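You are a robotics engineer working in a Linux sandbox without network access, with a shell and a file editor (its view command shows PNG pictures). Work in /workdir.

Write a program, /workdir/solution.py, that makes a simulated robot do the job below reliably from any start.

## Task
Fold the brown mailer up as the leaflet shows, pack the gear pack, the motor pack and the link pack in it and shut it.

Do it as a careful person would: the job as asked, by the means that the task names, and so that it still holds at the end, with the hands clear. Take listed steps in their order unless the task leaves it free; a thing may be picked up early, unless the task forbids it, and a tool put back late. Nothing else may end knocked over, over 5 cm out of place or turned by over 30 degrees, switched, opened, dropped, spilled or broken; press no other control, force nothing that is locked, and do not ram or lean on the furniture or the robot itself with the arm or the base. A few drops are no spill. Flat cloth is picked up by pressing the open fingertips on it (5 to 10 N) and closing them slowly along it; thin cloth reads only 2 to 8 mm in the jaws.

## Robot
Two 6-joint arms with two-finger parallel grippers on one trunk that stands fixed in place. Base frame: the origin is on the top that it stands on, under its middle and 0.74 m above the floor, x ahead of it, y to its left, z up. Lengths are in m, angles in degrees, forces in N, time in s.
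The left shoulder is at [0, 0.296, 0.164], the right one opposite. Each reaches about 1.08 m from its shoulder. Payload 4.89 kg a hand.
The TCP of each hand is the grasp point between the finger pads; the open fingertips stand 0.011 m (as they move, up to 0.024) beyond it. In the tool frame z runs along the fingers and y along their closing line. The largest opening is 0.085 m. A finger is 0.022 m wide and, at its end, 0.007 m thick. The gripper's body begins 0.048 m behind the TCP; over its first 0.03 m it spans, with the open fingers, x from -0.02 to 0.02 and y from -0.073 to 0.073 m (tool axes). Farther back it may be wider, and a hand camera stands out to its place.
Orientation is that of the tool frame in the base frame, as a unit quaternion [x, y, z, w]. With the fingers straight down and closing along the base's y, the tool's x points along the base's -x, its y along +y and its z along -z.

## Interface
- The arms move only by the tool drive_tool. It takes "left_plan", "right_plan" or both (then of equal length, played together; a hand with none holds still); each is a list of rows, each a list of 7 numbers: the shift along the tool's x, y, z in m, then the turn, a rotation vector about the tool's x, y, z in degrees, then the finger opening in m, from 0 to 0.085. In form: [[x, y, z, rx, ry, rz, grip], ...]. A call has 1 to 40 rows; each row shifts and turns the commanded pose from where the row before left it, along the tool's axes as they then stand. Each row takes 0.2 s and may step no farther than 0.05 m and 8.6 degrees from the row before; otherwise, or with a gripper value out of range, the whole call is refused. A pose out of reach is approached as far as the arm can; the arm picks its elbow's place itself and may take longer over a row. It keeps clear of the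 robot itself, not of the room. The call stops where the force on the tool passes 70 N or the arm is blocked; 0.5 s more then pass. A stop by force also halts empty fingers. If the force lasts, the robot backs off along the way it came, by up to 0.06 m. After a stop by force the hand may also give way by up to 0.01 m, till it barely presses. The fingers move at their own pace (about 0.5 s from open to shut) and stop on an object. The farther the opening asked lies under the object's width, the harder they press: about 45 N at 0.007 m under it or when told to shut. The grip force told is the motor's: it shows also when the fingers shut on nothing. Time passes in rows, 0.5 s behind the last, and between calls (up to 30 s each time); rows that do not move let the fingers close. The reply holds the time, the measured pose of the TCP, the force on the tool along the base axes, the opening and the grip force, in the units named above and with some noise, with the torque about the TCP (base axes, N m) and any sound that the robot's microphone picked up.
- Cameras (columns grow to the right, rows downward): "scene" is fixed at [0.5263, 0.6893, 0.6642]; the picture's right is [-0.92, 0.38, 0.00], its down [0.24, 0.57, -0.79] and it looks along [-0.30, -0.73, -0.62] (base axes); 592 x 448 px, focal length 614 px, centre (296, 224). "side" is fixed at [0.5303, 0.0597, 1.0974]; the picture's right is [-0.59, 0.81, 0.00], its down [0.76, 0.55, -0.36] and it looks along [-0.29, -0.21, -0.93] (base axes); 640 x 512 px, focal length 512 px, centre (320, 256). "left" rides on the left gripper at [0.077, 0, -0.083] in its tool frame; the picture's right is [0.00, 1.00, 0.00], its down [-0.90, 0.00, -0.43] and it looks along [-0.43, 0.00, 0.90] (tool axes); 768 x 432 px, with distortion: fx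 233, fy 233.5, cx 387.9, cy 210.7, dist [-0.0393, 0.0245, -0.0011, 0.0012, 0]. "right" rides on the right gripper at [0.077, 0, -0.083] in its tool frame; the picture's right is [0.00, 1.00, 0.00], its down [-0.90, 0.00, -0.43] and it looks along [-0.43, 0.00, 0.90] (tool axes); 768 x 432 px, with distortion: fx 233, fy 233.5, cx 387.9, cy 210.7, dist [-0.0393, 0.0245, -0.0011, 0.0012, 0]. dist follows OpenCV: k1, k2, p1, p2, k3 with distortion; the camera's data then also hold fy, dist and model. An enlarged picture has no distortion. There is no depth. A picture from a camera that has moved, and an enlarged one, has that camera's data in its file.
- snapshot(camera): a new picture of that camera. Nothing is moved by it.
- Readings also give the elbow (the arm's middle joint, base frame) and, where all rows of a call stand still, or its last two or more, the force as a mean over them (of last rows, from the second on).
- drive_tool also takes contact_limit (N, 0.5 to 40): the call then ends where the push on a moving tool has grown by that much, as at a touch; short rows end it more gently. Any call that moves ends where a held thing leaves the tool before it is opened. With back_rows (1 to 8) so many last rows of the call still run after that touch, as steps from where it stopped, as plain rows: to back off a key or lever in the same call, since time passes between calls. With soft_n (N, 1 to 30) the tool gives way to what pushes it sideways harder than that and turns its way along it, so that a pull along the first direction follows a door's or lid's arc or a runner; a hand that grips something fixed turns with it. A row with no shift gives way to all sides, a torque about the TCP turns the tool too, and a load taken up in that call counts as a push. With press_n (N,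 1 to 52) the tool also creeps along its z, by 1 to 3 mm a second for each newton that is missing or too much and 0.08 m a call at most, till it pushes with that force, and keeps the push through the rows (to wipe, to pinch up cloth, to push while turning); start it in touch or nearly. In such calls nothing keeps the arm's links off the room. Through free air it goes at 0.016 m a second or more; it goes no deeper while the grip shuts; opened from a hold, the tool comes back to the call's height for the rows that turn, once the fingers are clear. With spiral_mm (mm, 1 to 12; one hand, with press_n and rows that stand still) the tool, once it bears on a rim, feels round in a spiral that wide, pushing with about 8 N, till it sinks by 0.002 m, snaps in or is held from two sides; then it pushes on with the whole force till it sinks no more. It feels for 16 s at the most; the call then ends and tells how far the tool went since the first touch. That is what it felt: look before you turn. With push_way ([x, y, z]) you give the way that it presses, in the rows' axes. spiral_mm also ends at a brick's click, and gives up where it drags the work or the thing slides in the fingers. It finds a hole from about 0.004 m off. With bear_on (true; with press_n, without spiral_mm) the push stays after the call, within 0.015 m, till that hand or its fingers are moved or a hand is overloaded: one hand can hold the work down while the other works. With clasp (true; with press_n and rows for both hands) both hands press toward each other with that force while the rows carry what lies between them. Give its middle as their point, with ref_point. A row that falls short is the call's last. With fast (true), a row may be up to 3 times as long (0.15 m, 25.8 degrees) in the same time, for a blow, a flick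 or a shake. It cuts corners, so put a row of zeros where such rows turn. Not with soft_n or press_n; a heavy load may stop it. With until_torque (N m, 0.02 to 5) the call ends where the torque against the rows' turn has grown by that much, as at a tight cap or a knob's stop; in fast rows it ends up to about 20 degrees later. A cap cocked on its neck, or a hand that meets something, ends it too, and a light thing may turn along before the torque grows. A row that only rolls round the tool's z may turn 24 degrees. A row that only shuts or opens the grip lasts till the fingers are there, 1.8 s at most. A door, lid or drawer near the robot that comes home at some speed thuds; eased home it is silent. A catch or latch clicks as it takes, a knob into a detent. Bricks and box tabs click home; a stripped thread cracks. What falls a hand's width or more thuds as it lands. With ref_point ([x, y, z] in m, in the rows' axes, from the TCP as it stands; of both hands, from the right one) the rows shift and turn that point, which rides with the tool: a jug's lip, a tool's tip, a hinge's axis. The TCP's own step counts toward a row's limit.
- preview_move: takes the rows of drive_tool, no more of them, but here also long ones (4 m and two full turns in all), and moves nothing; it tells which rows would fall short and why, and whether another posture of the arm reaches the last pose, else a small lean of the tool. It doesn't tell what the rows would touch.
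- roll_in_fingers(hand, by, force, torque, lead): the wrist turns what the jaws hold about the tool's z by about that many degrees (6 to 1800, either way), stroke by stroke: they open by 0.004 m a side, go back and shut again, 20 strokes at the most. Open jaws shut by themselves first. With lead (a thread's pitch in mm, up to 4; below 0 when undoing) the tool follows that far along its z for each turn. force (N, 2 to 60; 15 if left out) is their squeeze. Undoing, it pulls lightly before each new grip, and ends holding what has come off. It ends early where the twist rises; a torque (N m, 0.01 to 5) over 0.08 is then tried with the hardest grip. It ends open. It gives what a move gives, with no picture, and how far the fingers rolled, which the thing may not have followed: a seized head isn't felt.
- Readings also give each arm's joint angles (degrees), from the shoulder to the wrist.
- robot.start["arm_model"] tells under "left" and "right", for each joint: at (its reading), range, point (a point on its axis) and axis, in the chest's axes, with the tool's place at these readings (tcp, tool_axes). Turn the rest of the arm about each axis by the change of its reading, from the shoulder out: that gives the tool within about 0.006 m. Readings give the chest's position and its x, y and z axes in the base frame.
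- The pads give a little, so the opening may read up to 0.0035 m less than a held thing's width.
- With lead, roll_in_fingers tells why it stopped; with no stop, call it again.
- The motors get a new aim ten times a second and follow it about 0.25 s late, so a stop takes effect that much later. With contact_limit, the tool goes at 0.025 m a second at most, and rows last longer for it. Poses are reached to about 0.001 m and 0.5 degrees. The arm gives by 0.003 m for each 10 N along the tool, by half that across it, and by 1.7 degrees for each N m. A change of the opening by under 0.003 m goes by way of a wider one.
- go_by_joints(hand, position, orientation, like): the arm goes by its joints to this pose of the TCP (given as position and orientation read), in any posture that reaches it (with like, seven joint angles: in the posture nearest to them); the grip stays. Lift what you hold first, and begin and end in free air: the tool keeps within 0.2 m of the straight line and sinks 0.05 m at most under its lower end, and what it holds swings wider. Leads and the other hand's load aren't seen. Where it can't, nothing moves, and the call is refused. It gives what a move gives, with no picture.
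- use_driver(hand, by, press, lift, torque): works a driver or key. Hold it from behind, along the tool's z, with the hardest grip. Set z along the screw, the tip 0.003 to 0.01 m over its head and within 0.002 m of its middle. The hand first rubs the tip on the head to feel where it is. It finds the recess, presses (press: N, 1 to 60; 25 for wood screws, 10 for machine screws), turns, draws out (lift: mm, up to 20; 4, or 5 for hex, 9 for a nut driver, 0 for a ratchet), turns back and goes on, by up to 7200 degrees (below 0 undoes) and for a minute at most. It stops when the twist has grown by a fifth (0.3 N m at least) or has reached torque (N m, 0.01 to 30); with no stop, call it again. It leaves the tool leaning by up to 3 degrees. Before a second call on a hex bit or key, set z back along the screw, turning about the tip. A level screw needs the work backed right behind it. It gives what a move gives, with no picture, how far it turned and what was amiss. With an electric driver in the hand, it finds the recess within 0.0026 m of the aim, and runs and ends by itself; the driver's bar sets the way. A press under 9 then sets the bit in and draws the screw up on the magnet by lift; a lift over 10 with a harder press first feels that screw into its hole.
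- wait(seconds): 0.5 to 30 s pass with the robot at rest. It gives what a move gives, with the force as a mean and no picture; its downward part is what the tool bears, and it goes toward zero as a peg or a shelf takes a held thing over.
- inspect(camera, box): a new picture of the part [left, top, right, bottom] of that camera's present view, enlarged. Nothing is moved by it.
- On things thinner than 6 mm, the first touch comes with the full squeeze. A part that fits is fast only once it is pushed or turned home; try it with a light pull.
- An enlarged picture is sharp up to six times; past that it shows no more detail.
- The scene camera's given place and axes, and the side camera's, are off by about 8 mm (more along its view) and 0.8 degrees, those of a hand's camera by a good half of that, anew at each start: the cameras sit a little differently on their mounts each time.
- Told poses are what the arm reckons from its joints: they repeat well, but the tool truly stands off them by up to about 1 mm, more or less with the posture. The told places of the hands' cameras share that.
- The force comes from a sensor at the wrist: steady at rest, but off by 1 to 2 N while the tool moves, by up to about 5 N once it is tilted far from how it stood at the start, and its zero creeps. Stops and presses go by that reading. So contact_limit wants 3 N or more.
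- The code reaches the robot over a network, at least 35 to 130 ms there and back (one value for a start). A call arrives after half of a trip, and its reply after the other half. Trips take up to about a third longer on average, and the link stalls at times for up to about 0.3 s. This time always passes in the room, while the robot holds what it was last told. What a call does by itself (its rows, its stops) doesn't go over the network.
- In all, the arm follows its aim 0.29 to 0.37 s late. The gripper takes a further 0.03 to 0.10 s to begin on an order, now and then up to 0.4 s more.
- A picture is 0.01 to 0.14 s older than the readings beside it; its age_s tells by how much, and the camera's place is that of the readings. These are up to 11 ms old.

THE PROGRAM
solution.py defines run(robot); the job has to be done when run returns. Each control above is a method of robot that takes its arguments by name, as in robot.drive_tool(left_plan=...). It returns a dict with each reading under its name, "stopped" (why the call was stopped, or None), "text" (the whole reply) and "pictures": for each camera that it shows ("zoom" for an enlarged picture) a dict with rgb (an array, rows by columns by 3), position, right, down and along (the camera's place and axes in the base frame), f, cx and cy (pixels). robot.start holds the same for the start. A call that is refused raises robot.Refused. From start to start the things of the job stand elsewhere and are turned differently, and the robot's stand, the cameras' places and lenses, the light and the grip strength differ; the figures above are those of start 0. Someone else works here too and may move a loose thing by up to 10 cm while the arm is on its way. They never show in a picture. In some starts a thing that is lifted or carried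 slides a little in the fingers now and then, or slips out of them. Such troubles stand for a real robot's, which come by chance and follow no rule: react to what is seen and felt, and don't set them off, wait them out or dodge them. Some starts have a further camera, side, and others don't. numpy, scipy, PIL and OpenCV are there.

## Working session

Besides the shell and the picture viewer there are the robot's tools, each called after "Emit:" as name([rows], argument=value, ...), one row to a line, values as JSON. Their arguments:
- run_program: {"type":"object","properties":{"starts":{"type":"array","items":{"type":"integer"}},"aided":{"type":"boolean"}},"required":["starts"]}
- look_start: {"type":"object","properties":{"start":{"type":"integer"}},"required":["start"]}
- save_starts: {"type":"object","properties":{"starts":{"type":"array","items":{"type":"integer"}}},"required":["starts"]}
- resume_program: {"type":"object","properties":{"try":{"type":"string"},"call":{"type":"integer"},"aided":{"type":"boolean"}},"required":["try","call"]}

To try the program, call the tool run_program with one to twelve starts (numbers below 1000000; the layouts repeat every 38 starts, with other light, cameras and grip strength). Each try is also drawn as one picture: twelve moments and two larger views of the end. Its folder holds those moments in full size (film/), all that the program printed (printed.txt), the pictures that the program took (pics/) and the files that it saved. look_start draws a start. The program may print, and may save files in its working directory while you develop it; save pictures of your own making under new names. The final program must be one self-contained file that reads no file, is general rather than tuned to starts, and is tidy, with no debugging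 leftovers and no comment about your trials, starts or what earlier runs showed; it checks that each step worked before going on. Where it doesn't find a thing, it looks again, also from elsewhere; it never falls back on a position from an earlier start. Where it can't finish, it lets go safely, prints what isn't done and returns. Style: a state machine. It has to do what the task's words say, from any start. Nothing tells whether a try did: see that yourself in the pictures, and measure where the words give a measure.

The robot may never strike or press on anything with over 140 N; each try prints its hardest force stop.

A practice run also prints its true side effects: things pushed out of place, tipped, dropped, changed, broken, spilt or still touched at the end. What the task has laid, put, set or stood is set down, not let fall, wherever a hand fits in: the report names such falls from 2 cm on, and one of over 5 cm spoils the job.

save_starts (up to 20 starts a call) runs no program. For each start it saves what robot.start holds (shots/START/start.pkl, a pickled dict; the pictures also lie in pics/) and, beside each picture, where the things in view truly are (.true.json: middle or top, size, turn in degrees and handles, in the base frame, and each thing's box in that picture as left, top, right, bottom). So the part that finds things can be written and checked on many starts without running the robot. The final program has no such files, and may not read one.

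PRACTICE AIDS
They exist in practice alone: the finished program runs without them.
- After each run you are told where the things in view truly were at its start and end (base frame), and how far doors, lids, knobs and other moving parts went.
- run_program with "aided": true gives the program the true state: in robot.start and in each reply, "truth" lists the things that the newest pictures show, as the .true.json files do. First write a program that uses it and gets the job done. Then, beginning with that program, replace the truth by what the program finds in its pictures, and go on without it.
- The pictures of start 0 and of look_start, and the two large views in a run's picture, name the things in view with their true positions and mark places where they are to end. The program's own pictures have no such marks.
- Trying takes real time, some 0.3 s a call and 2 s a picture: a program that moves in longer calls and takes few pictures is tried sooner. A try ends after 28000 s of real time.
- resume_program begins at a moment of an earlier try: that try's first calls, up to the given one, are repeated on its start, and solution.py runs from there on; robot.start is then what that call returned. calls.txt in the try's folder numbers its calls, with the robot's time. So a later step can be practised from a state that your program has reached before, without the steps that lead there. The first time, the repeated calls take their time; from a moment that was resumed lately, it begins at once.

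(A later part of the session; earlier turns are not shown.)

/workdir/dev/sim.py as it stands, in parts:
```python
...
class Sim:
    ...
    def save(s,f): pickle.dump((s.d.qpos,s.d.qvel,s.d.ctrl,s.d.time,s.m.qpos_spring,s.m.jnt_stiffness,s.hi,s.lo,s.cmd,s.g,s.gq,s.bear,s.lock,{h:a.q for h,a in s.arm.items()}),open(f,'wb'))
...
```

View /tmp/ends.png

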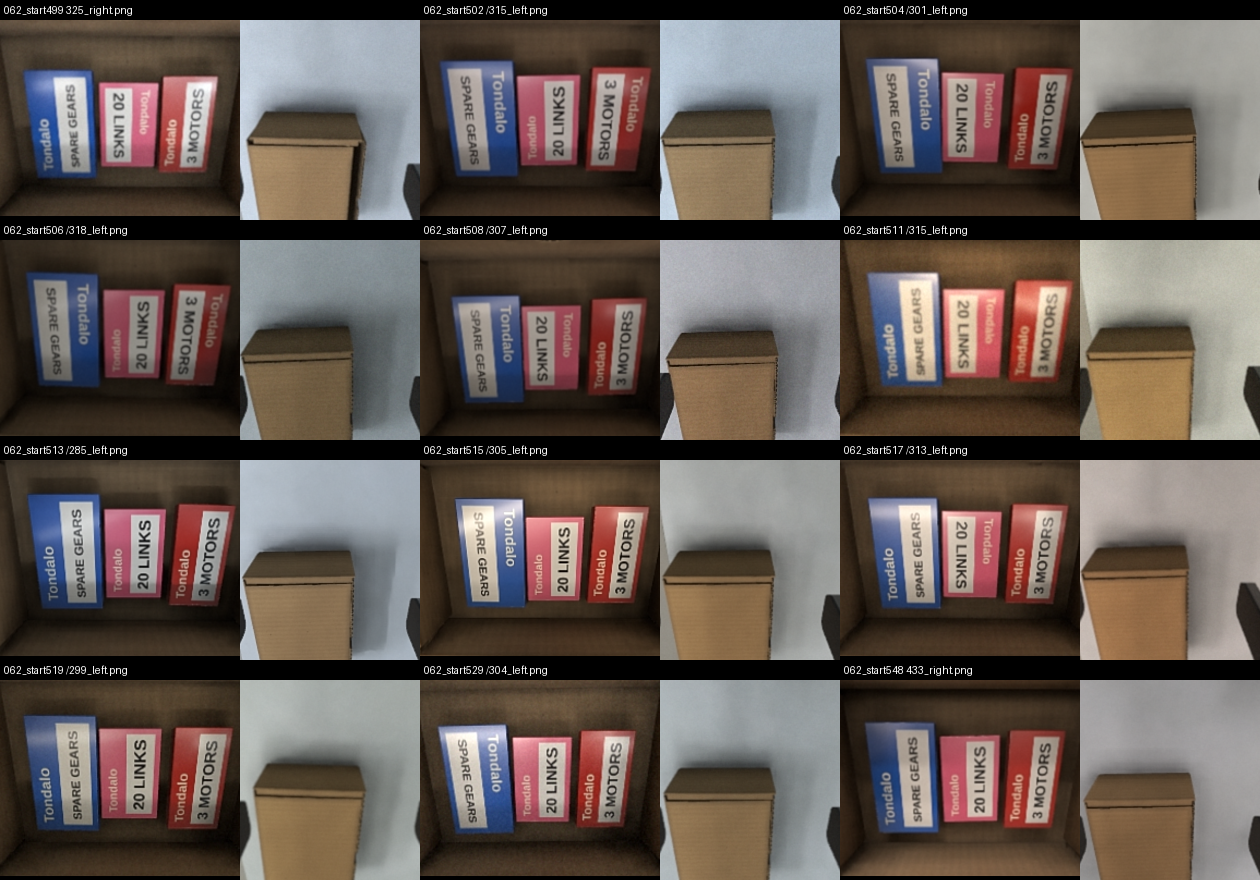

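View /workdir/runs/062_start499/film.png

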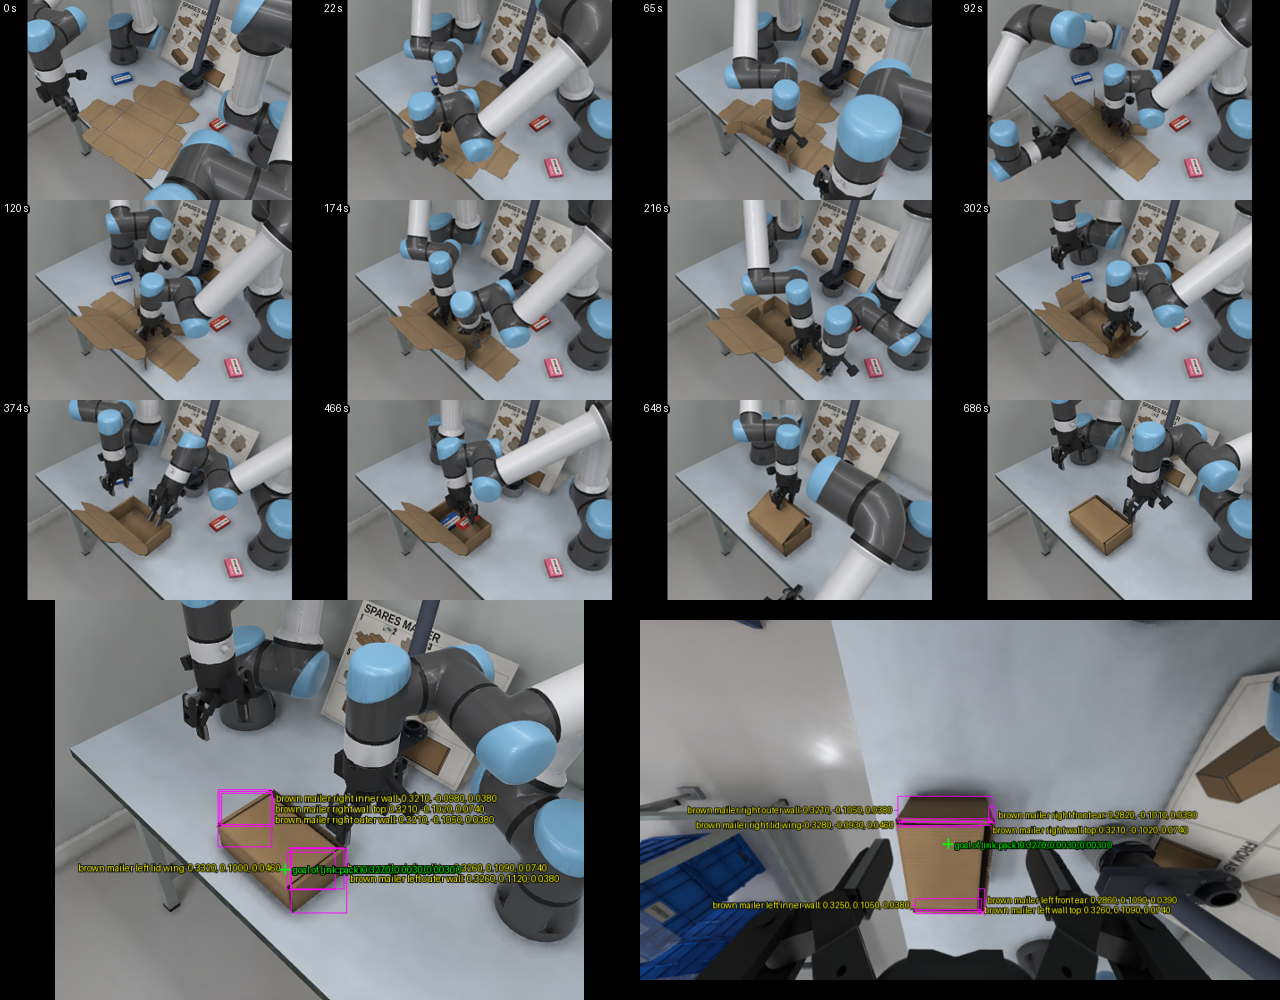

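```bash
cd /workdir && ls runs/062_start499 runs/062_start499/pics runs/062_start499/film | tr '\n' ' ' | cut -c1-3000; echo; cat dev/parts/e_lid.py
```

```text
runs/062_start499: calls.txt film film.png pics printed.txt solution.py  runs/062_start499/film: 00_0s.png 01_22s.png 02_65s.png 03_92s.png 04_120s.png 05_174s.png 06_216s.png 07_302s.png 08_374s.png 09_466s.png 10_648s.png 11_686s.png  runs/062_start499/pics: 000_left.json 000_left.png 000_right.json 000_right.png 000_scene.json 000_scene.png 000_side.json 000_side.png 004_left.json 004_left.png 005_right.json 005_right.png 007_left.json 007_left.png 008_right.json 008_right.png 011_left.json 011_left.png 012_right.json 012_right.png 014_left.json 014_left.png 015_right.json 015_right.png 020_left.json 020_left.png 042_left.json 042_left.png 043_right.json 043_right.png 053_left.json 053_left.png 075_left.json 075_left.png 076_right.json 076_right.png 097_left.json 097_left.png 098_right.json 098_right.png 118_left.json 118_left.png 119_right.json 119_right.png 147_left.json 147_left.png 148_right.json 148_right.png 175_left.json 175_left.png 176_right.json 176_right.png 202_left.json 202_left.png 203_right.json 203_right.png 231_left.json 231_left.png 232_right.json 232_right.png 235_right.json 235_right.png 237_right.json 237_right.png 248_right.json 248_right.png 250_right.json 250_right.png 262_right.json 262_right.png 265_left.json 265_left.png 276_left.json 276_left.png 278_left.json 278_left.png 290_left.json 290_left.png 292_left.json 292_left.png 303_left.json 303_left.png 304_right.json 304_right.png 307_right.json 307_right.png 309_left.json 309_left.png 310_right.json 310_right.png 313_right.json 313_right.png 325_right.json 325_right.png 327_left.json 327_left.png 328_right.json 328_right.png 336_left.json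 336_left.png 337_right.json 337_right.png 350_left.json 350_left.png 351_right.json 351_right.png 363_left.json 363_left.png 364_right.json 364_right.png 389_left.json 389_left.png 390_right.json 390_right.png 402_left.json 402_left.png 403_right.json 403_right.png 

# ---------------------------------------------------------------- the lid

class Closer(Folder):
    """The strokes that shut the mailer. Here the lid's angle is 0 upright and 90 level."""

    @property
    def hinge(self):
        wall = self.eyes.angles['wall', 1]
        return vec(0, HALF_WIDTH + DEPTH * cos(wall), CARD / 2 + DEPTH * sin(wall))

    @property
    def lid(self):
        return self.eyes.angles['wall', 1] + self.eyes.angles['lid'] - 90

    def raise_lid(self, side):
        """Take the lid by a wing and stand it upright."""
        rig, box, hand = self.rig, self.box, self.hand(side)

        def at(angle, grip, back=0):
            pose = box.pose(self.hinge + (side * 128, 0, 78), Z, grip, (side * 55, 0))
            return box.swung(shifted(pose, -back * pose.R[:, 2]), self.hinge, angle)

        rig.travel({hand: at(self.lid, 70, 75)}, 190)
        rig.move(hand, at(self.lid, 70))
        self.pinch(hand, 'the wing')
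        rig.move(hand, *[at(angle, 0) for angle in np.linspace(self.lid, 22, 9)], flow=True, rest=10)
        rig.move(hand, at(10, 0), at(0, 0), at(0, 40), at(0, 40, 70))

    def on_tuck(self, side, lean, lid, tuck, reach, grip, x=15):
        """The pose with the fingers astride the tuck flap, their tips `reach` from its crease."""
        crease = self.hinge + LID_LENGTH * Z
        pose = self.box.pose(crease + (side * x, 0, reach), side * X, grip, (side * lean, 0))
        return self.box.swung(self.box.swung(pose, crease, tuck), self.hinge, lid)

    def hold_lid(self, side, lean, reach, x=15):
        """Reach down over the tuck flap, pinch it and hold the lid upright by it."""
        rig, hand, at = self.rig, self.hand(side), partial(self.on_tuck, side, lean, x=x)
        rig.travel({hand: at(self.lid, 0, 92, 85)}, 320)
        rig.move(hand, at(self.lid, 0, 42, 85))
        rig.move(hand, at(self.lid, 0, 38, 14), at(self.lid, 0, reach, 14), at(0, 0, reach, 14), speed=60)
        self.pinch(hand, 'the tuck flap')

    def brace_lid(self, side):
        self.hold_lid(side, 0, 10)

    def fold_wing(self, side):
        rig, box, hand = self.rig, self.box, self.hand(side)

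        def at(angle, radius=50):
            point = self.hinge + (side * (97 + radius * cos(angle)), -radius * sin(angle), 82)
            pose = box.pose(point, -Y, 0, (side * 42, np.interp(angle, (0, 160), (18, -22))))
            face = box.R @ (side * sin(angle), cos(angle), 0)
            return shifted(pose, face * (1.5 + np.abs(face @ pose.R) @ (11, 7, 0)))

        rig.travel({hand: at(-25, 100)}, 190)
        rig.move(hand, at(-25))
        rig.move(hand, *map(at, np.linspace(-20, 160, 20)), speed=70, flow=True, rest=self.SETTING_ROWS)
        rig.move(hand, *map(at, np.linspace(155, 70, 8)), at(55, 100), flow=True)

    def back_stop(self, side):
        """Set a fingertip behind the back wall, so that the mailer cannot dodge the other hand."""
        rig, hand = self.rig, self.hand(side)

        def at(x, y, z):
            return self.behind(side, y, z, 75, x, swing=10)

        rig.move(hand, self.box.pose((side * 230, 120, 150), vec(side, -1, 0), 0, (side * 20, 35)), at(170, 110, 70),
                 speed=250, turn=90, fast=True, flow=True)
        rig.move(hand, at(0, 95, 60), speed=200)
        rig.move(hand, at(0, self.hinge[1] + 2, 60), speed=30)

    def lies_behind(self, pose):
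        x, y, z = self.box.tip(pose)
        return pose.R[:, 2] @ self.box.R[:, 1] < -0.8 and abs(x) < 200 and y > 0 and z < 130

    def leave_back(self, side):
        """Bring a hand that lies nearly level out from behind the mailer."""
        rig, box, hand = self.rig, self.box, self.hand(side)
        rig.take_stock(hand)
        x, y, z = box.tip(rig.aim[hand])
        clear = shifted(rig.aim[hand], box.R @ (0, max(40, 130 - y + 70 * (self.lid < -20)), 0))
        rig.move(hand, clear, shifted(clear, box.R @ (side * 250 - x, 0, 0)), speed=200)
        rig.move(hand, box.pose((side * 280, 150, 110), side * X, 0, (0, 35)), speed=300, turn=100, fast=True)

    def fold_tuck(self, side):
        """Turn the pinched tuck flap down. It keeps enough spring to hold the lid shut."""
        rig, hand, at = self.rig, self.hand(side), partial(self.on_tuck, side, 20)
        rig.move(hand, *[at(-0.36 * tuck, tuck, 36, 0) for tuck in np.linspace(8, 116, 12)], flow=True, rest=8)
        rig.move(hand, *[at(72 - tuck, tuck, 36, 0) for tuck in np.linspace(108, 64, 7)], flow=True)
        rig.move(hand, at(8, 64, 36, 30), self.on_tuck(side, 30, 8, 64, 85, 30))

    def shut(self, side):
        """One finger pushes the lid down while the other steers the tuck flap in behind the front wall."""
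        rig, box, hand = self.rig, self.box, self.hand(side)

        def on_lid(lid, reach=92):
            return self.hinge + rot(X, lid) @ (0, 1.5, reach)

        def pushing(lid, tilt, grip, reach=92):
            return box.pose(on_lid(lid, reach), side * X, grip, (0, tilt), jaw=Y)

        def astride(lid, tuck, reach):
            span = self.hinge + rot(X, lid) @ (LID_LENGTH * Z + rot(X, tuck) @ (0, 1.5, reach)) - on_lid(lid)
            return pushing(lid, bearing(-span[1], span[2]), np.linalg.norm(span))

        rig.travel({hand: pushing(-22, 42, 74)}, 290)
        rig.move(hand, pushing(-5, 42, 74), astride(16, 64, 42), astride(26, 76, 42), astride(35, 90, 40),
                 astride(42, 105, 38), astride(50, 116, 34), astride(60, 119, 30), astride(68, 114, 26),
                 astride(74, 104, 20), speed=35, flow=True)
        rig.move(hand, *[pushing(lid, 0, 44, 98) for lid in (78, 82, 86, 90.5)], speed=30, flow=True,
                 rest=self.SETTING_ROWS)
        if self.push(hand, -Z) > 12:
            raise Trouble('the lid does not go down')
        self.let_go(hand)
```

```bash
cd /workdir && cat dev/parts/g_job.py
```

```text
# ---------------------------------------------------------------- the job

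class State(Enum):
    SURVEY = 'finding the mailer and the packs'
    FRONT_WALL = 'raising the front wall'
    BACK_WALL = 'raising the back wall'
    RIGHT_EARS = 'folding the right ears in'
    LEFT_EARS = 'folding the left ears in'
    LEFT_OUTER = 'raising the left side wall'
    RIGHT_OUTER = 'raising the right side wall'
    RIGHT_INNER = 'rolling the right inner wall over'
    LEFT_INNER = 'rolling the left inner wall over'
    GEAR = 'packing the gear pack'
    MOTOR = 'packing the motor pack'
    LINK = 'packing the link pack'
    LID = 'raising the lid'
    RIGHT_WING = 'folding the right wing in'
    LEFT_WING = 'folding the left wing in'
    SHUT = 'tucking the lid in'
    DONE = 'done'


def walls_bent(end):
    return [Bend(('wall', end), 86 - 4 * end, 75 - 5 * end), *[Bend('lid', -42)] * (end > 0),
            *[Bend(('ear', side, end), -40) for side in SIGNS]]


def ears_bent(side):
    return [Bend(('ear', side, end), 85, 50) for end in SIGNS]


def strip_raised(side):
    return [Bend(('outer', side), 45, 20), Bend(('ridge', side), 7), Bend(('inner', side), 22)]


def strip_rolled(side):
    """The right strip is rolled first; meanwhile the left one sinks under the hand that holds its ears."""
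    return [Bend(('outer', side), LATCHED, LATCHED), Bend(('ridge', side), LATCHED), Bend(('inner', side), LATCHED),
            *[Bend(('outer', -1), 37)] * (side > 0)]


class Job:
    """Each state does one step and checks it. Success leads to the next state, trouble to another try."""

    TRIES = 6

    def __init__(self, robot):
        self.rig = Rig(robot)
        self.eyes = Eyes(self.rig)
        self.folder = Closer(self.rig, self.eyes)
        self.packer = Packer(self.rig, self.eyes)
        self.fillings, self.tuck_creased = {}, False
        # For each state: its step, the creases as that should leave them, and the next state.
        self.states = {
            State.SURVEY: (self.survey, [], State.FRONT_WALL),
            State.FRONT_WALL: (self.front_wall, walls_bent(-1), State.BACK_WALL),
            State.BACK_WALL: (self.back_wall, walls_bent(1), State.RIGHT_EARS),
            State.RIGHT_EARS: (partial(self.ears, 1), ears_bent(1), State.LEFT_EARS),
            State.LEFT_EARS: (partial(self.ears, -1), ears_bent(-1), State.LEFT_OUTER),
            State.LEFT_OUTER: (partial(self.outer_wall, -1), strip_raised(-1), State.RIGHT_OUTER),
            State.RIGHT_OUTER: (partial(self.outer_wall, 1), strip_raised(1), State.RIGHT_INNER),
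            State.RIGHT_INNER: (partial(self.inner_wall, 1), strip_rolled(1), State.LEFT_INNER),
            State.LEFT_INNER: (partial(self.inner_wall, -1), strip_rolled(-1), State.GEAR),
            State.GEAR: (partial(self.pack, 'gear'), [], State.MOTOR),
            State.MOTOR: (partial(self.pack, 'motor'), [], State.LINK),
            State.LINK: (partial(self.pack, 'link'), [], State.LID),
            State.LID: (self.lid, [Bend('lid', 5, -18)], State.RIGHT_WING),
            State.RIGHT_WING: (partial(self.wing, 1), [Bend(('wing', 1), 92, 78)], State.LEFT_WING),
            State.LEFT_WING: (partial(self.wing, -1), [Bend(('wing', -1), 92, 78)], State.SHUT),
            State.SHUT: (self.shut, [Bend('lid', 90, 83), Bend('tuck', 90, 75)], State.DONE)}

    def run(self, state=State.SURVEY):
        failures = 0
        while state is not State.DONE:
            step, bends, following = self.states[state]
            try:
                if not failures or not bends or self.flaw(bends):
                    if self.eyes.angles['wall', 1] > 60 and self.eyes.angles['lid'] < -20:
                        self.folder.fetch_back()
                    step()
                    flaw = bends and self.flaw(bends)
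                    if flaw:
                        raise Trouble(flaw)
                state, failures, self.rig.clicks = following, 0, 0
            except Trouble as trouble:
                print(f'Trouble with {state.value}: {trouble}')
                failures += 1
                self.withdraw()
                if failures == self.TRIES:
                    left = list(State)[list(State).index(state):-1]
                    print('Not done:', ', '.join(state.value for state in left))
                    return
        print('The mailer is folded, packed and shut.')

    def flaw(self, bends):
        """Look at the mailer, and tell which crease is not bent far enough, if any."""
        if bends[0].least == LATCHED and not self.rig.clicks:
            self.eyes.watch(*[bend._replace(expected=LATCHED / 2) for bend in bends])
            return 'the tabs have not clicked home'
        self.eyes.watch(*bends)
        for crease, _, least in bends:
            if self.eyes.angles[crease] < least:
                return f'a crease stands at only {self.eyes.angles[crease]:.0f} degrees'
        return None

    def withdraw(self):
        """Set down what is held, let go of the mailer and lift both hands clear."""
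        rig, folder, packer = self.rig, self.folder, self.packer
        if packer.held:
            grasp, place = packer.held
            if rig.pose(grasp.hand).grip > grasp.width - 4.5:
                with suppress(Trouble):
                    packer.put(place)
            packer.held = None
            rig.loaded.clear()
        for hand in sorted(HANDS, key=lambda hand: rig.force(hand)[2]):
            pose = rig.pose(hand)
            with suppress(Trouble):
                if self.eyes.box and folder.lies_behind(pose):
                    folder.leave_back(-FLANK[hand])
                folder.release(hand, min(pose.grip + 14, 85), 300)

    def survey(self):
        self.eyes.survey()
        if self.eyes.edge == np.inf:
            self.folder = TightCloser(self.rig, self.eyes)

    def clear_way(self):
        """Park the packs that the mailer or the hands would run into."""
        eyes, packer, swept = self.eyes, self.packer, self.folder.sweep()
        free = Clearance(swept)
        for name, size in PACKS.items():
            for _ in range(self.TRIES):
                if not eyes.packs[name]:
                    eyes.search(name)
                if free(eyes.packs[name].to_base(block(size))) > 10:
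                    break
                self.park(name, swept)
            else:
                raise Trouble(f'the {name} pack is still in the way')

    def park(self, name, solids):
        """Move a pack to a place where it is easy to take, clear of the solids."""
        eyes, packer = self.eyes, self.packer
        grasp, spot = packer.parking(name, solids) or packer.dragging(name)
        if not packer.approach(name, grasp):
            return
        if grasp.width:
            packer.pick(name, grasp)
            packer.put(spot)
        else:
            packer.drag(name, grasp, spot)
        eyes.packs[name] = find_pack(eyes.look(grasp.hand), name, eyes.table())

    def front_wall(self):
        self.clear_way()
        self.eyes.watch()
        self.folder.raise_front()

    def back_wall(self):
        self.folder.raise_back()

    def ears(self, side):
        folder = self.folder
        folder.hold_floor(-side)
        for end in (-1, 1):
            if self.eyes.angles['ear', side, end] < 50:
                folder.fold_ear(side, end)
        folder.let_go(folder.hand(-side))

    def outer_wall(self, side):
        folder = self.folder
        folder.crease_flap(folder.hand(side), vec(side * 259, 10, 0), -side * X, (side * 150, 0, CARD))
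        folder.hold_floor(-side)
        folder.raise_side(side)
        folder.let_go(folder.hand(-side))

    def inner_wall(self, side):
        folder = self.folder
        hold = folder.hold_ridge if self.eyes.angles['outer', -side] == LATCHED else folder.hold_ears
        hold(-side)
        try:
            folder.roll_side(side)
            folder.let_go(folder.hand(-side), 170)
            folder.seat_side(side)
        except Trouble:
            folder.let_go(folder.hand(-side))
            hold(-side)
            folder.unroll_side(side)
            raise
        folder.leave_side(side)

    def pack(self, name):
        eyes, packer = self.eyes, self.packer
        if name in self.fillings:
            eyes.watch()
        if name in self.fillings or not eyes.contents:
            eyes.look_in('right')
        before = self.fillings.setdefault(name, eyes.filling(name))
        for _ in range(2 * self.TRIES):
            if eyes.filling(name) > before + 0.25:
                self.tidy()
                return
            if not eyes.packs[name]:
                eyes.search(name)
            grasp = next((grasp for grasp in packer.grasps(name, eyes.packs[name]) if grasp.fits_in), None)
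            if not grasp:
                self.park(name, [eyes.box.to_base(block((400, 340, 0)))])
            elif packer.approach(name, grasp):
                packer.pick(name, grasp)
                packer.stow(*packer.berth(name))
                eyes.look_in(grasp.hand)
        raise Trouble(f'the {name} pack is not in the mailer')

    def tidy(self):
        """Draw the packs off the walls, should one have slid against them."""
        eyes, folder = self.eyes, self.folder
        for _, (point, way) in zip(range(self.TRIES), iter(self.packer.stray, None)):
            side = 1 if point[0] > 0 else -1
            eyes.watch()
            folder.hold_ridge(-side)
            self.packer.nudge(folder.hand(side), point, way)
            folder.let_go(folder.hand(-side))
            eyes.look_in(folder.hand(side))

    def lid(self):
        self.eyes.watch()
        self.folder.raise_lid(1)

    def wing(self, side):
        folder = self.folder
        folder.brace_lid(-side)
        folder.fold_wing(side)
        folder.release(folder.hand(-side), 40, 320)

    def shut(self):
        folder = self.folder
        folder.back_stop(-1)
        if not self.tuck_creased:
            folder.hold_lid(1, 20, 36)
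            self.tuck_creased = True
            folder.fold_tuck(1)
        folder.shut(1)
        folder.leave_back(-1)
```

```bash
cd /workdir && python3 - <<'E'
from PIL import Image, ImageDraw
d='runs/062_start499/'
names=['pics/363_left.png','pics/364_right.png','pics/389_left.png','pics/390_right.png','pics/402_left.png','pics/403_right.png']
W=Image.new('RGB',(1500,1260))
for i,n in enumerate(names):
    im=Image.open(d+n).convert('RGB').crop((230,120,560,400)).resize((500,424),Image.LANCZOS)
    ImageDraw.Draw(im).text((4,4),n,fill='yellow')
    W.paste(im,((i//2)*500,(i%2)*424))
im=Image.open(d+'film/10_648s.png').convert('RGB'); print(im.size)
w,h=im.size
W.paste(im.crop((int(w*.2),int(h*.25),int(w*.7),int(h*.85))).resize((500,412),Image.LANCZOS),(0,848))
im=Image.open(d+'film/11_686s.png').convert('RGB')
W.paste(im.crop((int(w*.2),int(h*.25),int(w*.7),int(h*.85))).resize((500,412),Image.LANCZOS),(500,848))
W.save('/tmp/v.png')
E
grep -n snapshot runs/062_start499/calls.txt | tail -12; cat runs/062_start502/calls.txt | tail -24
```

```text
(640, 400)
283:283 535.3 s snapshot
284:284 535.4 s snapshot
291:291 553.3 s snapshot
292:292 553.4 s snapshot
304:304 581.6 s snapshot
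305:305 581.7 s snapshot
317:317 609.5 s snapshot
318:318 609.6 s snapshot
341:341 657.4 s snapshot
342:342 657.5 s snapshot
353:353 686.0 s snapshot
354:354 686.1 s snapshot
306 578.5 s drive_tool
307 582.2 s drive_tool
308 582.3 s snapshot
309 582.4 s snapshot
310 584.6 s drive_tool
311 586.2 s drive_tool
312 587.7 s drive_tool
313 590.2 s drive_tool
314 591.5 s drive_tool
315 592.7 s drive_tool
316 594.6 s drive_tool
317 598.9 s drive_tool
318 600.8 s drive_tool
319 602.4 s drive_tool
320 606.9 s drive_tool
321 612.9 s drive_tool
322 613.8 s drive_tool
323 620.0 s drive_tool
324 621.1 s drive_tool
325 623.6 s drive_tool
326 624.8 s drive_tool
327 627.1 s drive_tool
328 627.2 s snapshot
329 627.3 s snapshot
```

View /tmp/v.png

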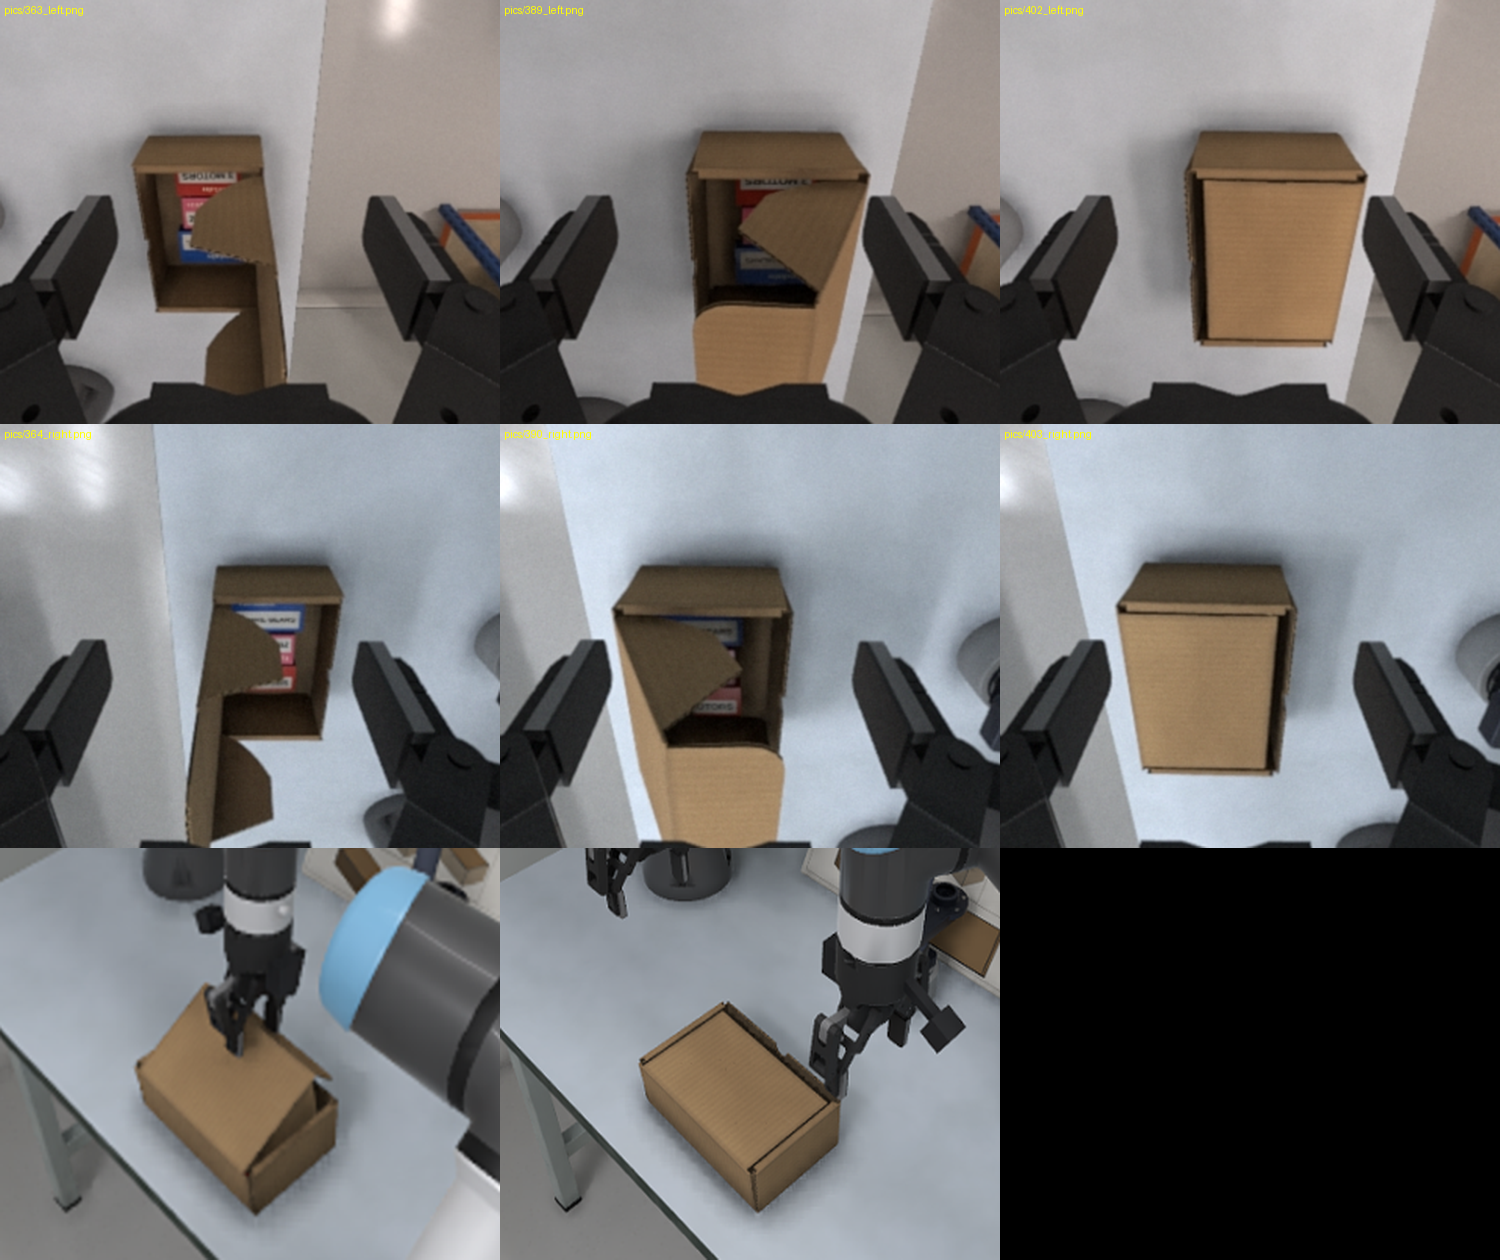

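```bash
cd /workdir && cat dev/e9.py; echo ------; cat dev/lidrep.py; echo -----; python3 dev/lidrep.py 062_start499 2>&1 | tail -20; echo ----; cat dev/build; ls dev
```

```text
MEMO={'state': 'LEFT_INNER', 'call': 216, 'eyes': {'cams': {'left': ([0.9802769422531128, 1.0012552738189697, 1.0185717344284058], [6.579183430534965, 1.12777147727284, -5.127906039660323, -0.09668330913801926, -0.11520911387219616, 0.6579054931563033]), 'right': ([0.9634503126144409, 1.0086421966552734, 1.0275018215179443], [0.28487433275986596, 3.054602719972217, -2.7165064378190946, -0.11401498016715016, 0.4263478482293777, -0.022112195813702964])}, 'box': (322.95286064720153, -1.8709610632718159, -90.21390359476815), 'edge': 462.0, 'angles': {'floor': 0.0, ('wall', 1): 84.34373190840581, ('wall', -1): 89.13937685322577, 'lid': -44.46292835742367, 'tuck': -1.006583679403982, ('ear', 1, 1): 83.742359268991, ('ear', 1, -1): 85.523470229891, ('outer', 1): 90.0, ('ridge', 1): 90.0, ('inner', 1): 90.0, ('wing', 1): -1.0307492822703836, ('ear', -1, 1): 84.65984197323424, ('ear', -1, -1): 84.68759443869898, ('outer', -1): 16.17024515433251, ('ridge', -1): 6.8109421080611305, ('inner', -1): 12.839055025493025, ('wing', -1): -3.699596616031324}, 'packs': {'gear': (281.1714285714286, -443.4387755102041, 40.0), 'link': (108.73020833333332, 293.1927083333333, 145.08893318459295), 'motor': (190.27319587628867, 168.2164948453608, 122.45553340770353)}}, 'grips': {'left': 85.0, 'right': 85.0}}
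def run(robot):
    spy=Spy(robot); spy.state()
    def prep(job,spy):
        set_eyes(job.eyes,MEMO['eyes']); job.withdraw(); job.eyes.watch(); MEMO['eyes']=eyes_state(job.eyes)
    dev_run(robot,MEMO,spy=spy,until='GEAR',prep=prep)
------
import os; os.environ['OMP_NUM_THREADS']='1'; os.environ['OPENBLAS_NUM_THREADS']='1'
exec(open('/workdir/dev/vis.py').read())
from multiprocessing import Pool
cv2.setNumThreads(1)
class R: pass
TRAY0=[m for m in pickle.load(open('/workdir/runs/034_start53/log.pkl','rb'))['states'] if m['state']=='LID'][0]['eyes']
def setup(run):
    s=int(run.split('start')[1]); r=R(); r.start=pickle.load(open(f'/workdir/shots/{s%38}/start.pkl','rb')); J=Job(r); e=J.eyes
    fs=[f for f in sorted(glob.glob(f'/workdir/runs/{run}/pics/*.png')) if '/000_' not in f]
    last=max(i for i,f in enumerate(fs) if (lambda q: abs(q[2]-.244)<.006 and abs(q[1])<.06)(json.load(open(f[:-4]+'.json'))['position']))
    seq=fs[:6]+fs[last+1:]; it=iter(zip(seq[::2],seq[1::2]))
    def lf(*a,**k):
        out=[]
        for f in next(it):
            p=pic(f); v=View(p,e.cameras[p['name']],hand_pose(p)); v.rgb=p['rgb']; out.append(v)
        return out
    e.look_from=lf; J.rig.drive=lambda *a,**k:None; e.survey(); e.angles=dict(TRAY0['angles']); e.box=Frame(*TRAY0['box'])
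    return J,(len(seq)-6)//2
def show(e): return f"({e.box.origin[0]:.0f},{e.box.origin[1]:.0f},{e.box.yaw:.0f}) l{e.angles['wall',1]+e.angles['lid']-90:.0f} w{e.angles['wing',1]:.0f}/{e.angles['wing',-1]:.0f} t{e.angles['tuck']:.0f}"
def job(run):
    try: J,n=setup(run)
    except ValueError: return run+' -'
    S=State; sts=[None,S.LID,S.RIGHT_WING,S.LEFT_WING,S.SHUT]
    if run=='056_start471': sts=[None,S.LID]+[S.RIGHT_WING]*3+[S.LEFT_WING]+[S.SHUT]*5
    if n!=len(sts): return f'{run} n={n}'
    out=run[-3:]
    for st in sts:
        try: J.eyes.watch(*(J.states[st][1] if st else []))
        except Trouble as t: out+=' !!'
        out+=' | '+show(J.eyes)
    return out
if __name__=='__main__':
    rs=[os.path.basename(r) for p in sys.argv[1:] for r in sorted(glob.glob(f'/workdir/runs/{p}*'))]
    with Pool(2) as P:
        for o in P.imap(job,rs): print(o,flush=True)
-----
062_start499 n=6
----
#!/bin/bash
# dev/build [experiment file]: without one, the final program
cd /workdir
if [ -n "$1" ]; then cat dev/parts/[a-h]_*.py dev/aid.py "$1" > solution.py; else cat dev/parts/*.py > solution.py; fi
python3 -m py_compile solution.py && wc -l solution.py; rm -rf __pycache__
aid.py
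build
e.py
e2.py
e3.py
e4.py
e5.py
e6.py
e7.py
e8.py
e9.py
e_full.py
ed.py
ends.py
fi.py
final_035.py
final_040.py
final_047.py
final_049.py
final_050.py
final_056.py
final_057.py
final_062.py
flt
g
l16
lib0.py
lidrep.py
lidstress.py
lj.py
loc.py
mc.py
mk
mku
ov
p
parts
parts_040
parts_047
parts_049
parts_050
parts_056
parts_057
parts_062
parts_v1
rw.py
scan
scanrep
sim.py
striprep.py
vis.py
```

```bash
cd /workdir && sed -n '/^class Eyes/,$p' dev/parts/c_sight.py | head -230
```

```text
class Eyes:
    """Takes the pictures and keeps what they showed: the mailer's place and angles, the packs, the table."""

    # Where the left hand looks from: x, y, z and the bearing of its camera. The right hand mirrors it.
    SURVEY = ((430, 230, 280, 5), (300, 190, 250, 90), (330, 190, 220, 180))
    SEARCH = ((330, 330, 260, 180), (220, 130, 240, 135), (370, 480, 250, 150), (430, 230, 280, 5))
    CELL = 3

    def __init__(self, rig):
        self.rig, self.cameras = rig, defaultdict(Camera)
        self.views, self.box, self.edge = [], None, np.inf
        self.angles, self.packs, self.contents = dict.fromkeys(PANELS, 0), {}, {}

    def look(self, *names):
        return [View(self.rig.robot.snapshot(camera=name)['pictures'][name], self.cameras[name],
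                     self.rig.pose(name) if name in HANDS else None) for name in names]

    def look_from(self, x, y, z, camera, hands=HANDS, middle=0):
        """Take pictures from either side of a middle line; where that lies aside, only the farther hand follows it."""
        goals = {hand: ROOM.pose((x, flank * (y + min(flank * middle, 0)), z), rot(Z, flank * camera) @ X, 85)
                 for hand, flank in FLANK.items() if hand in hands}
        across = [hand for hand in hands if FLANK[hand] * self.rig.aim[hand].p[1] < -120]
        for group in filter(None, (across, hands)):
            self.rig.travel({hand: goals[hand] for hand in group}, max(z, *[self.rig.aim[hand].p[2] for hand in group]))
        return self.look(*hands)

    def survey(self):
        """Find everything. The flat blank, seen from several sides, also tells how the cameras sit."""
        self.rig.drive({hand: [self.rig.overhead(hand, self.rig.aim[hand], 330)] for hand in HANDS}, speed=200)
        self.views = views = [view for place in self.SURVEY for view in self.look_from(*place)]
        cameras = [self.cameras[hand] for hand in HANDS]
        fit = OutlineFit(views, find_mailer(views, self.angles), self.angles, {}, cameras)
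        if fit.share < 0.8:
            self.cameras.clear()
            raise Trouble('the pictures do not agree on where the mailer lies')
        self.box, self.edge = fit.frame, find_table_edge(views)
        self.packs = {name: find_pack(views, name, self.table()) for name in PACKS}

    def table(self):
        """The cells of the table, but for those between the mailer's walls."""
        cells = grid((-80, min(self.edge, 520)), (-660, 660), 5)
        if self.angles['wall', 1] < 45:
            return cells
        return cells[np.any(np.abs(self.box.to_local(cells)[:, :2]) > (HALF_LENGTH, HALF_WIDTH), axis=1)]

    def watch(self, *bends, hands=HANDS):
        """Look at the mailer from above, after these bends have been made."""
        expected = self.angles | {bend.crease: bend.expected for bend in bends}
        x, y, _ = self.box.origin
        lid_stands = 60 < expected['wall', 1] + expected['lid'] < 150
        place = (x + 45, 215, 290) if lid_stands else (max(x, 315) - 30, 180, 220)
        self.views = self.look_from(*place, 90, hands, np.clip(y, -60, 60))
        fit = self._fit(self.box, expected)
        if fit.share < 0.25:
            fit = self._fit(find_mailer(self.views, expected), expected)
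        former = {bend.crease: self.angles[bend.crease] for bend in bends}
        angles = find_angles(self.views, fit.frame, fit.angles, former)
        if angles != fit.angles:
            fit = self._fit(fit.frame, angles)
        if fit.share < 0.45:
            raise Trouble('the mailer does not look as it should')
        self.box, self.angles = fit.frame, fit.angles

    def confirm(self, hand):
        """Make sure that nobody has moved the mailer since the last look."""
        self.views = self.look(hand)
        if not self._fit(self.box, self.angles).frame.near(self.box, 7, 3):
            raise Trouble('the mailer has been moved')

    def _fit(self, frame, angles):
        """The better of two fits: one from where the mailer was, one from where it seems to be."""
        slack = {name: 6 for name, angle in angles.items()
                 if name != 'floor' and not (name[0] in STRIP and angle in (0, LATCHED))}
        if all(angles['outer', side] == LATCHED for side in SIGNS):
            angles, slack = angles | TRAY, slack | dict.fromkeys(TRAY, 1)
        fit, rough = OutlineFit(self.views, frame, angles, slack), find_mailer(self.views, angles, frame)
        if rough.near(fit.frame, 6, 3):
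            return fit
        return max(fit, OutlineFit(self.views, rough, angles, slack), key=lambda fit: fit.share)

    def search(self, name):
        """Find a pack on the table, from one place after another."""
        fixed = [camera for camera in self.rig.robot.start['pictures'] if camera not in HANDS]
        rounds = chain((self.look_from(*place) for place in self.SEARCH), map(self.look, fixed))
        for view in chain.from_iterable(rounds):
            self.packs[name] = find_pack([view], name, self.table())
            if self.packs[name]:
                return
        raise Trouble(f'the {name} pack is not in sight')

    def look_in(self, hand):
        """Look straight down into the mailer, and keep the cells of its floor on which packs show.

        In the shade of the walls, red and pink cannot be told apart.
        """
        self.rig.make_way(hand)
        self.rig.travel({hand: self.box.pose((0, 55, 150), -Y, 85)}, 160)
        view, cells = self.look(hand)[0], grid((-99, 100), (-63, 64), self.CELL, CARD + 16)
        self.contents = {kind: cells[view.sample(view.votes(kind), self.box.to_base(cells)) > 0]
                         for kind in ('gear', 'either')}

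    def filling(self, name):
        """How much of the mailer's floor shows a pack's colour, in units of that pack's top."""
        return len(self.contents[name if name == 'gear' else 'either']) * self.CELL ** 2 / PACKS[name][:2].prod()
```

```bash
cd /workdir && sed -n 1,140p dev/parts/d_fold.py; sed -n 356,420p solution.py
```

```text
# ---------------------------------------------------------------- folding

class Folder:
    """The strokes that fold the mailer."""

    SETTING_ROWS = 22
    # How far the hand leans that pushes the front wall up, and how far the mailer may be off its place.
    FRONT_LEAN, LEEWAY = 40, (20, 8)
    PIVOT, SPAN = vec(0, 57, 0), block((630, 120, 0))

    # For each angle of an ear: the hand's lean outward and backward, the bearing of its camera, and
    # its tip's height and distance from the crease. A push high up would tip the ear's wall.
    EAR_STROKES = {
        1: ((10, 52, 10, -90, 17, 50), (50, 44, 6, -90, 16, 48), (90, 40, 3, -90, 15, 43),
            (125, 36, -3, -90, 14, 45), (152, 28, -16, -80, 12, 50)),
        -1: ((-45, -11, -11, -115, 22, 50), (0, -3, -15, -90, 17, 50), (45, 10, -11, -45, 16, 50),
             (90, 15, 0, 0, 16, 50), (125, 13, 11, 24, 14, 50), (152, 8, 20, 36, 11, 50))}

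    def __init__(self, rig, eyes):
        self.rig, self.eyes = rig, eyes

    @property
    def box(self):
        return self.eyes.box

    def hand(self, side):
        """The hand that is nearer to this side of the mailer."""
        return HANDS[int(side * self.box.R[1, 0] < 0)]

    def hold_down(self, hand, pose, force=30, over=150):
        self.rig.travel({hand: shifted(pose, 30 * Z)}, over)
        self.rig.move(hand, shifted(pose, 2 * Z))
        self.rig.press(hand, force)
        if self.rig.force(hand)[2] < force / 2 or abs(self.rig.pose(hand).p[2] - pose.p[2]) > 6:
            raise Trouble('the holding hand does not bear on the card')

    def let_go(self, hand, height=150):
        self.rig.take_stock(hand)
        aim = self.rig.aim[hand]
        self.rig.move(hand, self.rig.overhead(hand, aim, max(height, aim.p[2] + 10)), speed=200)

    def rub_up(self, hand, rim, inward, camera, bite):
        """Find the rim of a flat panel with the side of a fingertip, rub it up and let it go.

        The hand aims `bite` deeper than the rim, so that the arm's give keeps the fingertip pressed on it.
        The panel is left with enough of a crease for the fingertip to get under it.
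        """
        rig, box = self.rig, self.box

        def at(point):
            return box.pose(point, camera, edge=inward)

        # The table's level is felt through the card, for the rim may lie at or beyond the table's edge.
        rig.move(hand, at(rim + 10 * inward + 25 * Z), at(rim + 26 * inward + 8 * Z))
        rig.move(hand, at(rim + 26 * inward), speed=8, contact_limit=4)
        level = np.clip(box.tip(rig.pose(hand))[2] - CARD, -1.5, 1.5)
        rig.move(hand, at(rim + 20 * inward + 12 * Z), at(rim - 7 * inward + 12 * Z), at(rim - 7 * inward + level * Z),
                 speed=50)
        for _ in range(4):
            rig.move(hand, at(rim + 5 * inward + level * Z), speed=8, contact_limit=7)
            touch = vec(*box.tip(rig.pose(hand), edge=inward)[:2], level + 0.2)
            rig.move(hand, at(touch + 2 * inward), speed=10)
            firm = (box.tip(rig.pose(hand), edge=inward) - touch) @ inward < 0.9 and self.push(hand, inward) > 2.5
            if firm and (rim - touch) @ inward < 4:
                break
            level += 0.6 if firm else 0.2
        else:
            return False, rim
        arc = [touch + (bite + np.interp(a, (0, 6, 30), (-1, 0, 0.4))) * inward
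               + DEPTH * ((1 - cos(a)) * inward + sin(a) * Z) for a in np.linspace(0, 52, 14)]
        rig.move(hand, at(arc[0]), speed=10)
        rig.move(hand, *map(at, arc[1:]), speed=50, flow=True, rest=5)
        held = self.push(hand, inward) > 2.5
        rig.move(hand, at(arc[-1] - 45 * inward), at(rim - 20 * inward + 25 * Z))
        return held, touch

    def pry(self, hand, rim, inward, camera):
        """Where the rim slipped off early: slide one finger under it and bend the panel farther."""
        def at(ahead, height, flip=1):
            return self.box.pose(rim + ahead * inward + height * Z, flip * camera, 45, -42 * inward[:2], jaw=-inward)

        if self.rig.room(hand, at(-25, 45)) < min(Arm.ROOM, self.rig.room(hand, at(-25, 45, -1))):
            camera = -camera
        if self.rig.room(hand, at(-25, 45)) < 0:
            raise Trouble('the rim slipped off the fingertip')
        self.rig.travel({hand: at(-18, 30)}, 70)
        self.rig.move(hand, at(-12, 6))
        if self.rig.move(hand, at(12, 6), speed=20, contact_limit=9):
            self.rig.move(hand, at(-18, 30))
            raise Trouble('the finger did not get under the rim')
        self.rig.move(hand, at(21, 20), at(28, 35), at(37, 45), speed=60, flow=True, rest=6)
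        self.rig.move(hand, at(-25, 45))

    def push(self, hand, way):
        """How hard a hand pushes along a direction of the mailer's frame."""
        return -self.rig.force(hand) @ self.box.R @ way

    def scoop(self, hinge, inward, camera, lean):
        """Poses that bring a leaning fingertip under a raised rim and on to the panel's face."""
        def at(angle, tilt, depth, back=0):
            rim = hinge - (DEPTH * cos(angle) + 1.5 * sin(angle) + back) * inward + DEPTH * sin(angle) * Z
            return self.box.pose(rim + depth * (sin(tilt) * inward - cos(tilt) * Z), camera, 0,
                                 -tilt * inward[:2], edge=inward)

        return [at(20, 0.6 * lean, 14, 18), at(20, 0.6 * lean, 14), at(35, 0.875 * lean, 17), at(50, lean, 19)]

    def wall_point(self, end, x, angle, radius=58):
        """A point on the outside of the front or back wall when that is folded so far."""
        return vec(x, end * (HALF_WIDTH + radius * cos(angle) + 1.5 * sin(angle)),
                   1.5 + radius * sin(angle) - 1.5 * cos(angle))

    def crease_wall(self, hand, at):
        """Push a wall nearly flat on the floor, give the crease time to set and let it come back."""
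        self.rig.move(hand, *map(at, np.linspace(70, 169, 16)), speed=60, flow=True, rest=self.SETTING_ROWS)
        self.rig.move(hand, *map(at, np.linspace(169, 72, 12)), speed=80, flow=True)

    def back_hold(self, side, x):
        """The hold on the flat blank astride the back wall's crease, while the other hand works at `x`."""
        return self.box.pose((x + side * 105, 66, 3), side * X, 85, (side * 6, 0), edge=side * X)

    def front_place(self):
        """The side whose hand raises the front wall, and where along the wall, so that both arms have room."""
        def room(place):
            side, x = place
            hold = self.back_hold(-side, x)
            work = [self.box.pose((x, y, z), Y) for y, z in ((-146, 0), (-10, 15), (-10, 130))]
            return min(45, self.rig.room(self.hand(-side), hold, shifted(hold, 135 * Z)),
                       self.rig.room(self.hand(side), *work))

        return max(((side, side * x) for x in (45, 75, 27) for side in SIGNS), key=room)

    def on_front(self, x, angle):
        lean = np.interp(angle, (70, 150), (self.FRONT_LEAN - 2, 4))
        return self.box.pose(self.wall_point(-1, x, angle, 55), Y, 0, (0, -lean), edge=Y)

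    def raise_front(self):
        side, x = self.front_place()
        rig, box, hand = self.rig, self.box, self.hand(side)
        self.hold_down(other(hand), self.back_hold(-side, x), 40)
        self.eyes.confirm(hand)
        raise Trouble(f'the {hand} hand fell short of its aim')

    def _astray(self, hand):
        """Whether a hand is farther from its aim than the load on it explains."""
        pose, aim, load = self.pose(hand), self.aim[hand], np.linalg.norm(self.force(hand))
        return (np.linalg.norm(pose.p - aim.p) > 2.8 + 0.6 * load
                or np.linalg.norm(turn_between(pose.R, aim.R)) > 1.5 + 0.15 * load)

    def take_stock(self, hand):
        """Reckon the next move from where the hand is, not from where it was sent."""
        self.aim[hand] = self.pose(hand)._replace(grip=self.aim[hand].grip)

    def overhead(self, hand, pose, height):
        """The pose lifted to a height: straight up or, where the arm has no room, at a slant or less far."""
        out = unit((pose.p - self.arms[hand].points[1]) * (1, 1, 0))
        lifted = [shifted(pose, share * max(height - pose.p[2], 0) * (Z + slope * out))
                  for share in (1, 0.75, 0.5, 0.25) for slope in (0, 0.25, 0.5, -0.5)]
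        enough = min(Arm.ROOM, self.room(hand, pose) - 1)
        return next((top for top in lifted if self.room(hand, top, blend(pose, top, 0.5)) >= enough), lifted[0])

    def travel(self, goals, over):
        """Go through free air: up to the height `over`, across, and down to the goals."""
        ways = {}
        for hand, goal in goals.items():
            a, b = self.overhead(hand, self.aim[hand], over), self.overhead(hand, goal, over)
            way = self.arms[hand].crossing(a, b, self.joints(hand))
            ways[hand] = [a, *[pose._replace(grip=goal.grip) for pose in way], b, goal]
        if self.loaded & set(goals):
            self.drive(ways, speed=180)
        else:
            self.drive(ways, speed=360, turn=110, fast=True)

    def make_way(self, hand):
        """Send the other hand to its resting place."""
        rest = rest_pose(other(hand))
        if np.linalg.norm(self.aim[other(hand)].p - rest.p) > 30:
            self.travel({other(hand): rest}, 200)

    def press(self, hand, force, stroke=0):
        """Push down with this force, along a stroke or on the spot, and keep pushing afterwards."""
        self.move(hand, shifted(self.aim[hand], stroke), speed=40, rest=4, press_n=force, bear_on=True,
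                  push_way=[float(-part) for part in self.aim[hand].R[2]])
        self.bearing[hand] = self.aim[hand], force

    def _steps(self, start, poses, speed, turn, flow, pause):
        """One pose for each row of a move."""
        corners = [start, *poses]
        rows = [max(np.linalg.norm(b.p - a.p) / speed, np.linalg.norm(turn_between(a.R, b.R)) / turn,
                    abs(b.grip - a.grip) / 500, 1e-6) / self.ROW_TIME for a, b in zip(corners, corners[1:])]
        steps = []
        if flow:
            marks = np.r_[0, np.cumsum(rows)]
            for mark in np.linspace(0, marks[-1], int(np.ceil(marks[-1])) + 1)[1:]:
                k = min(np.searchsorted(marks, mark) - 1, len(rows) - 1)
                steps.append(blend(corners[k], corners[k + 1], (mark - marks[k]) / rows[k]))
        else:
            heading = np.zeros(3)
            for a, b, length in zip(corners, corners[1:], rows):
                if length < 1e-3:
                    continue
                count, way = int(np.ceil(length)), b.p - a.p
                if pause:
                    # Fast rows cut corners, so the hand waits there: the longer, the sharper the corner.
                    straight = np.linalg.norm(heading) * np.linalg.norm(way)
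                    steps += [a for corner in (22, 60) if heading @ way < cos(corner) * straight]
```

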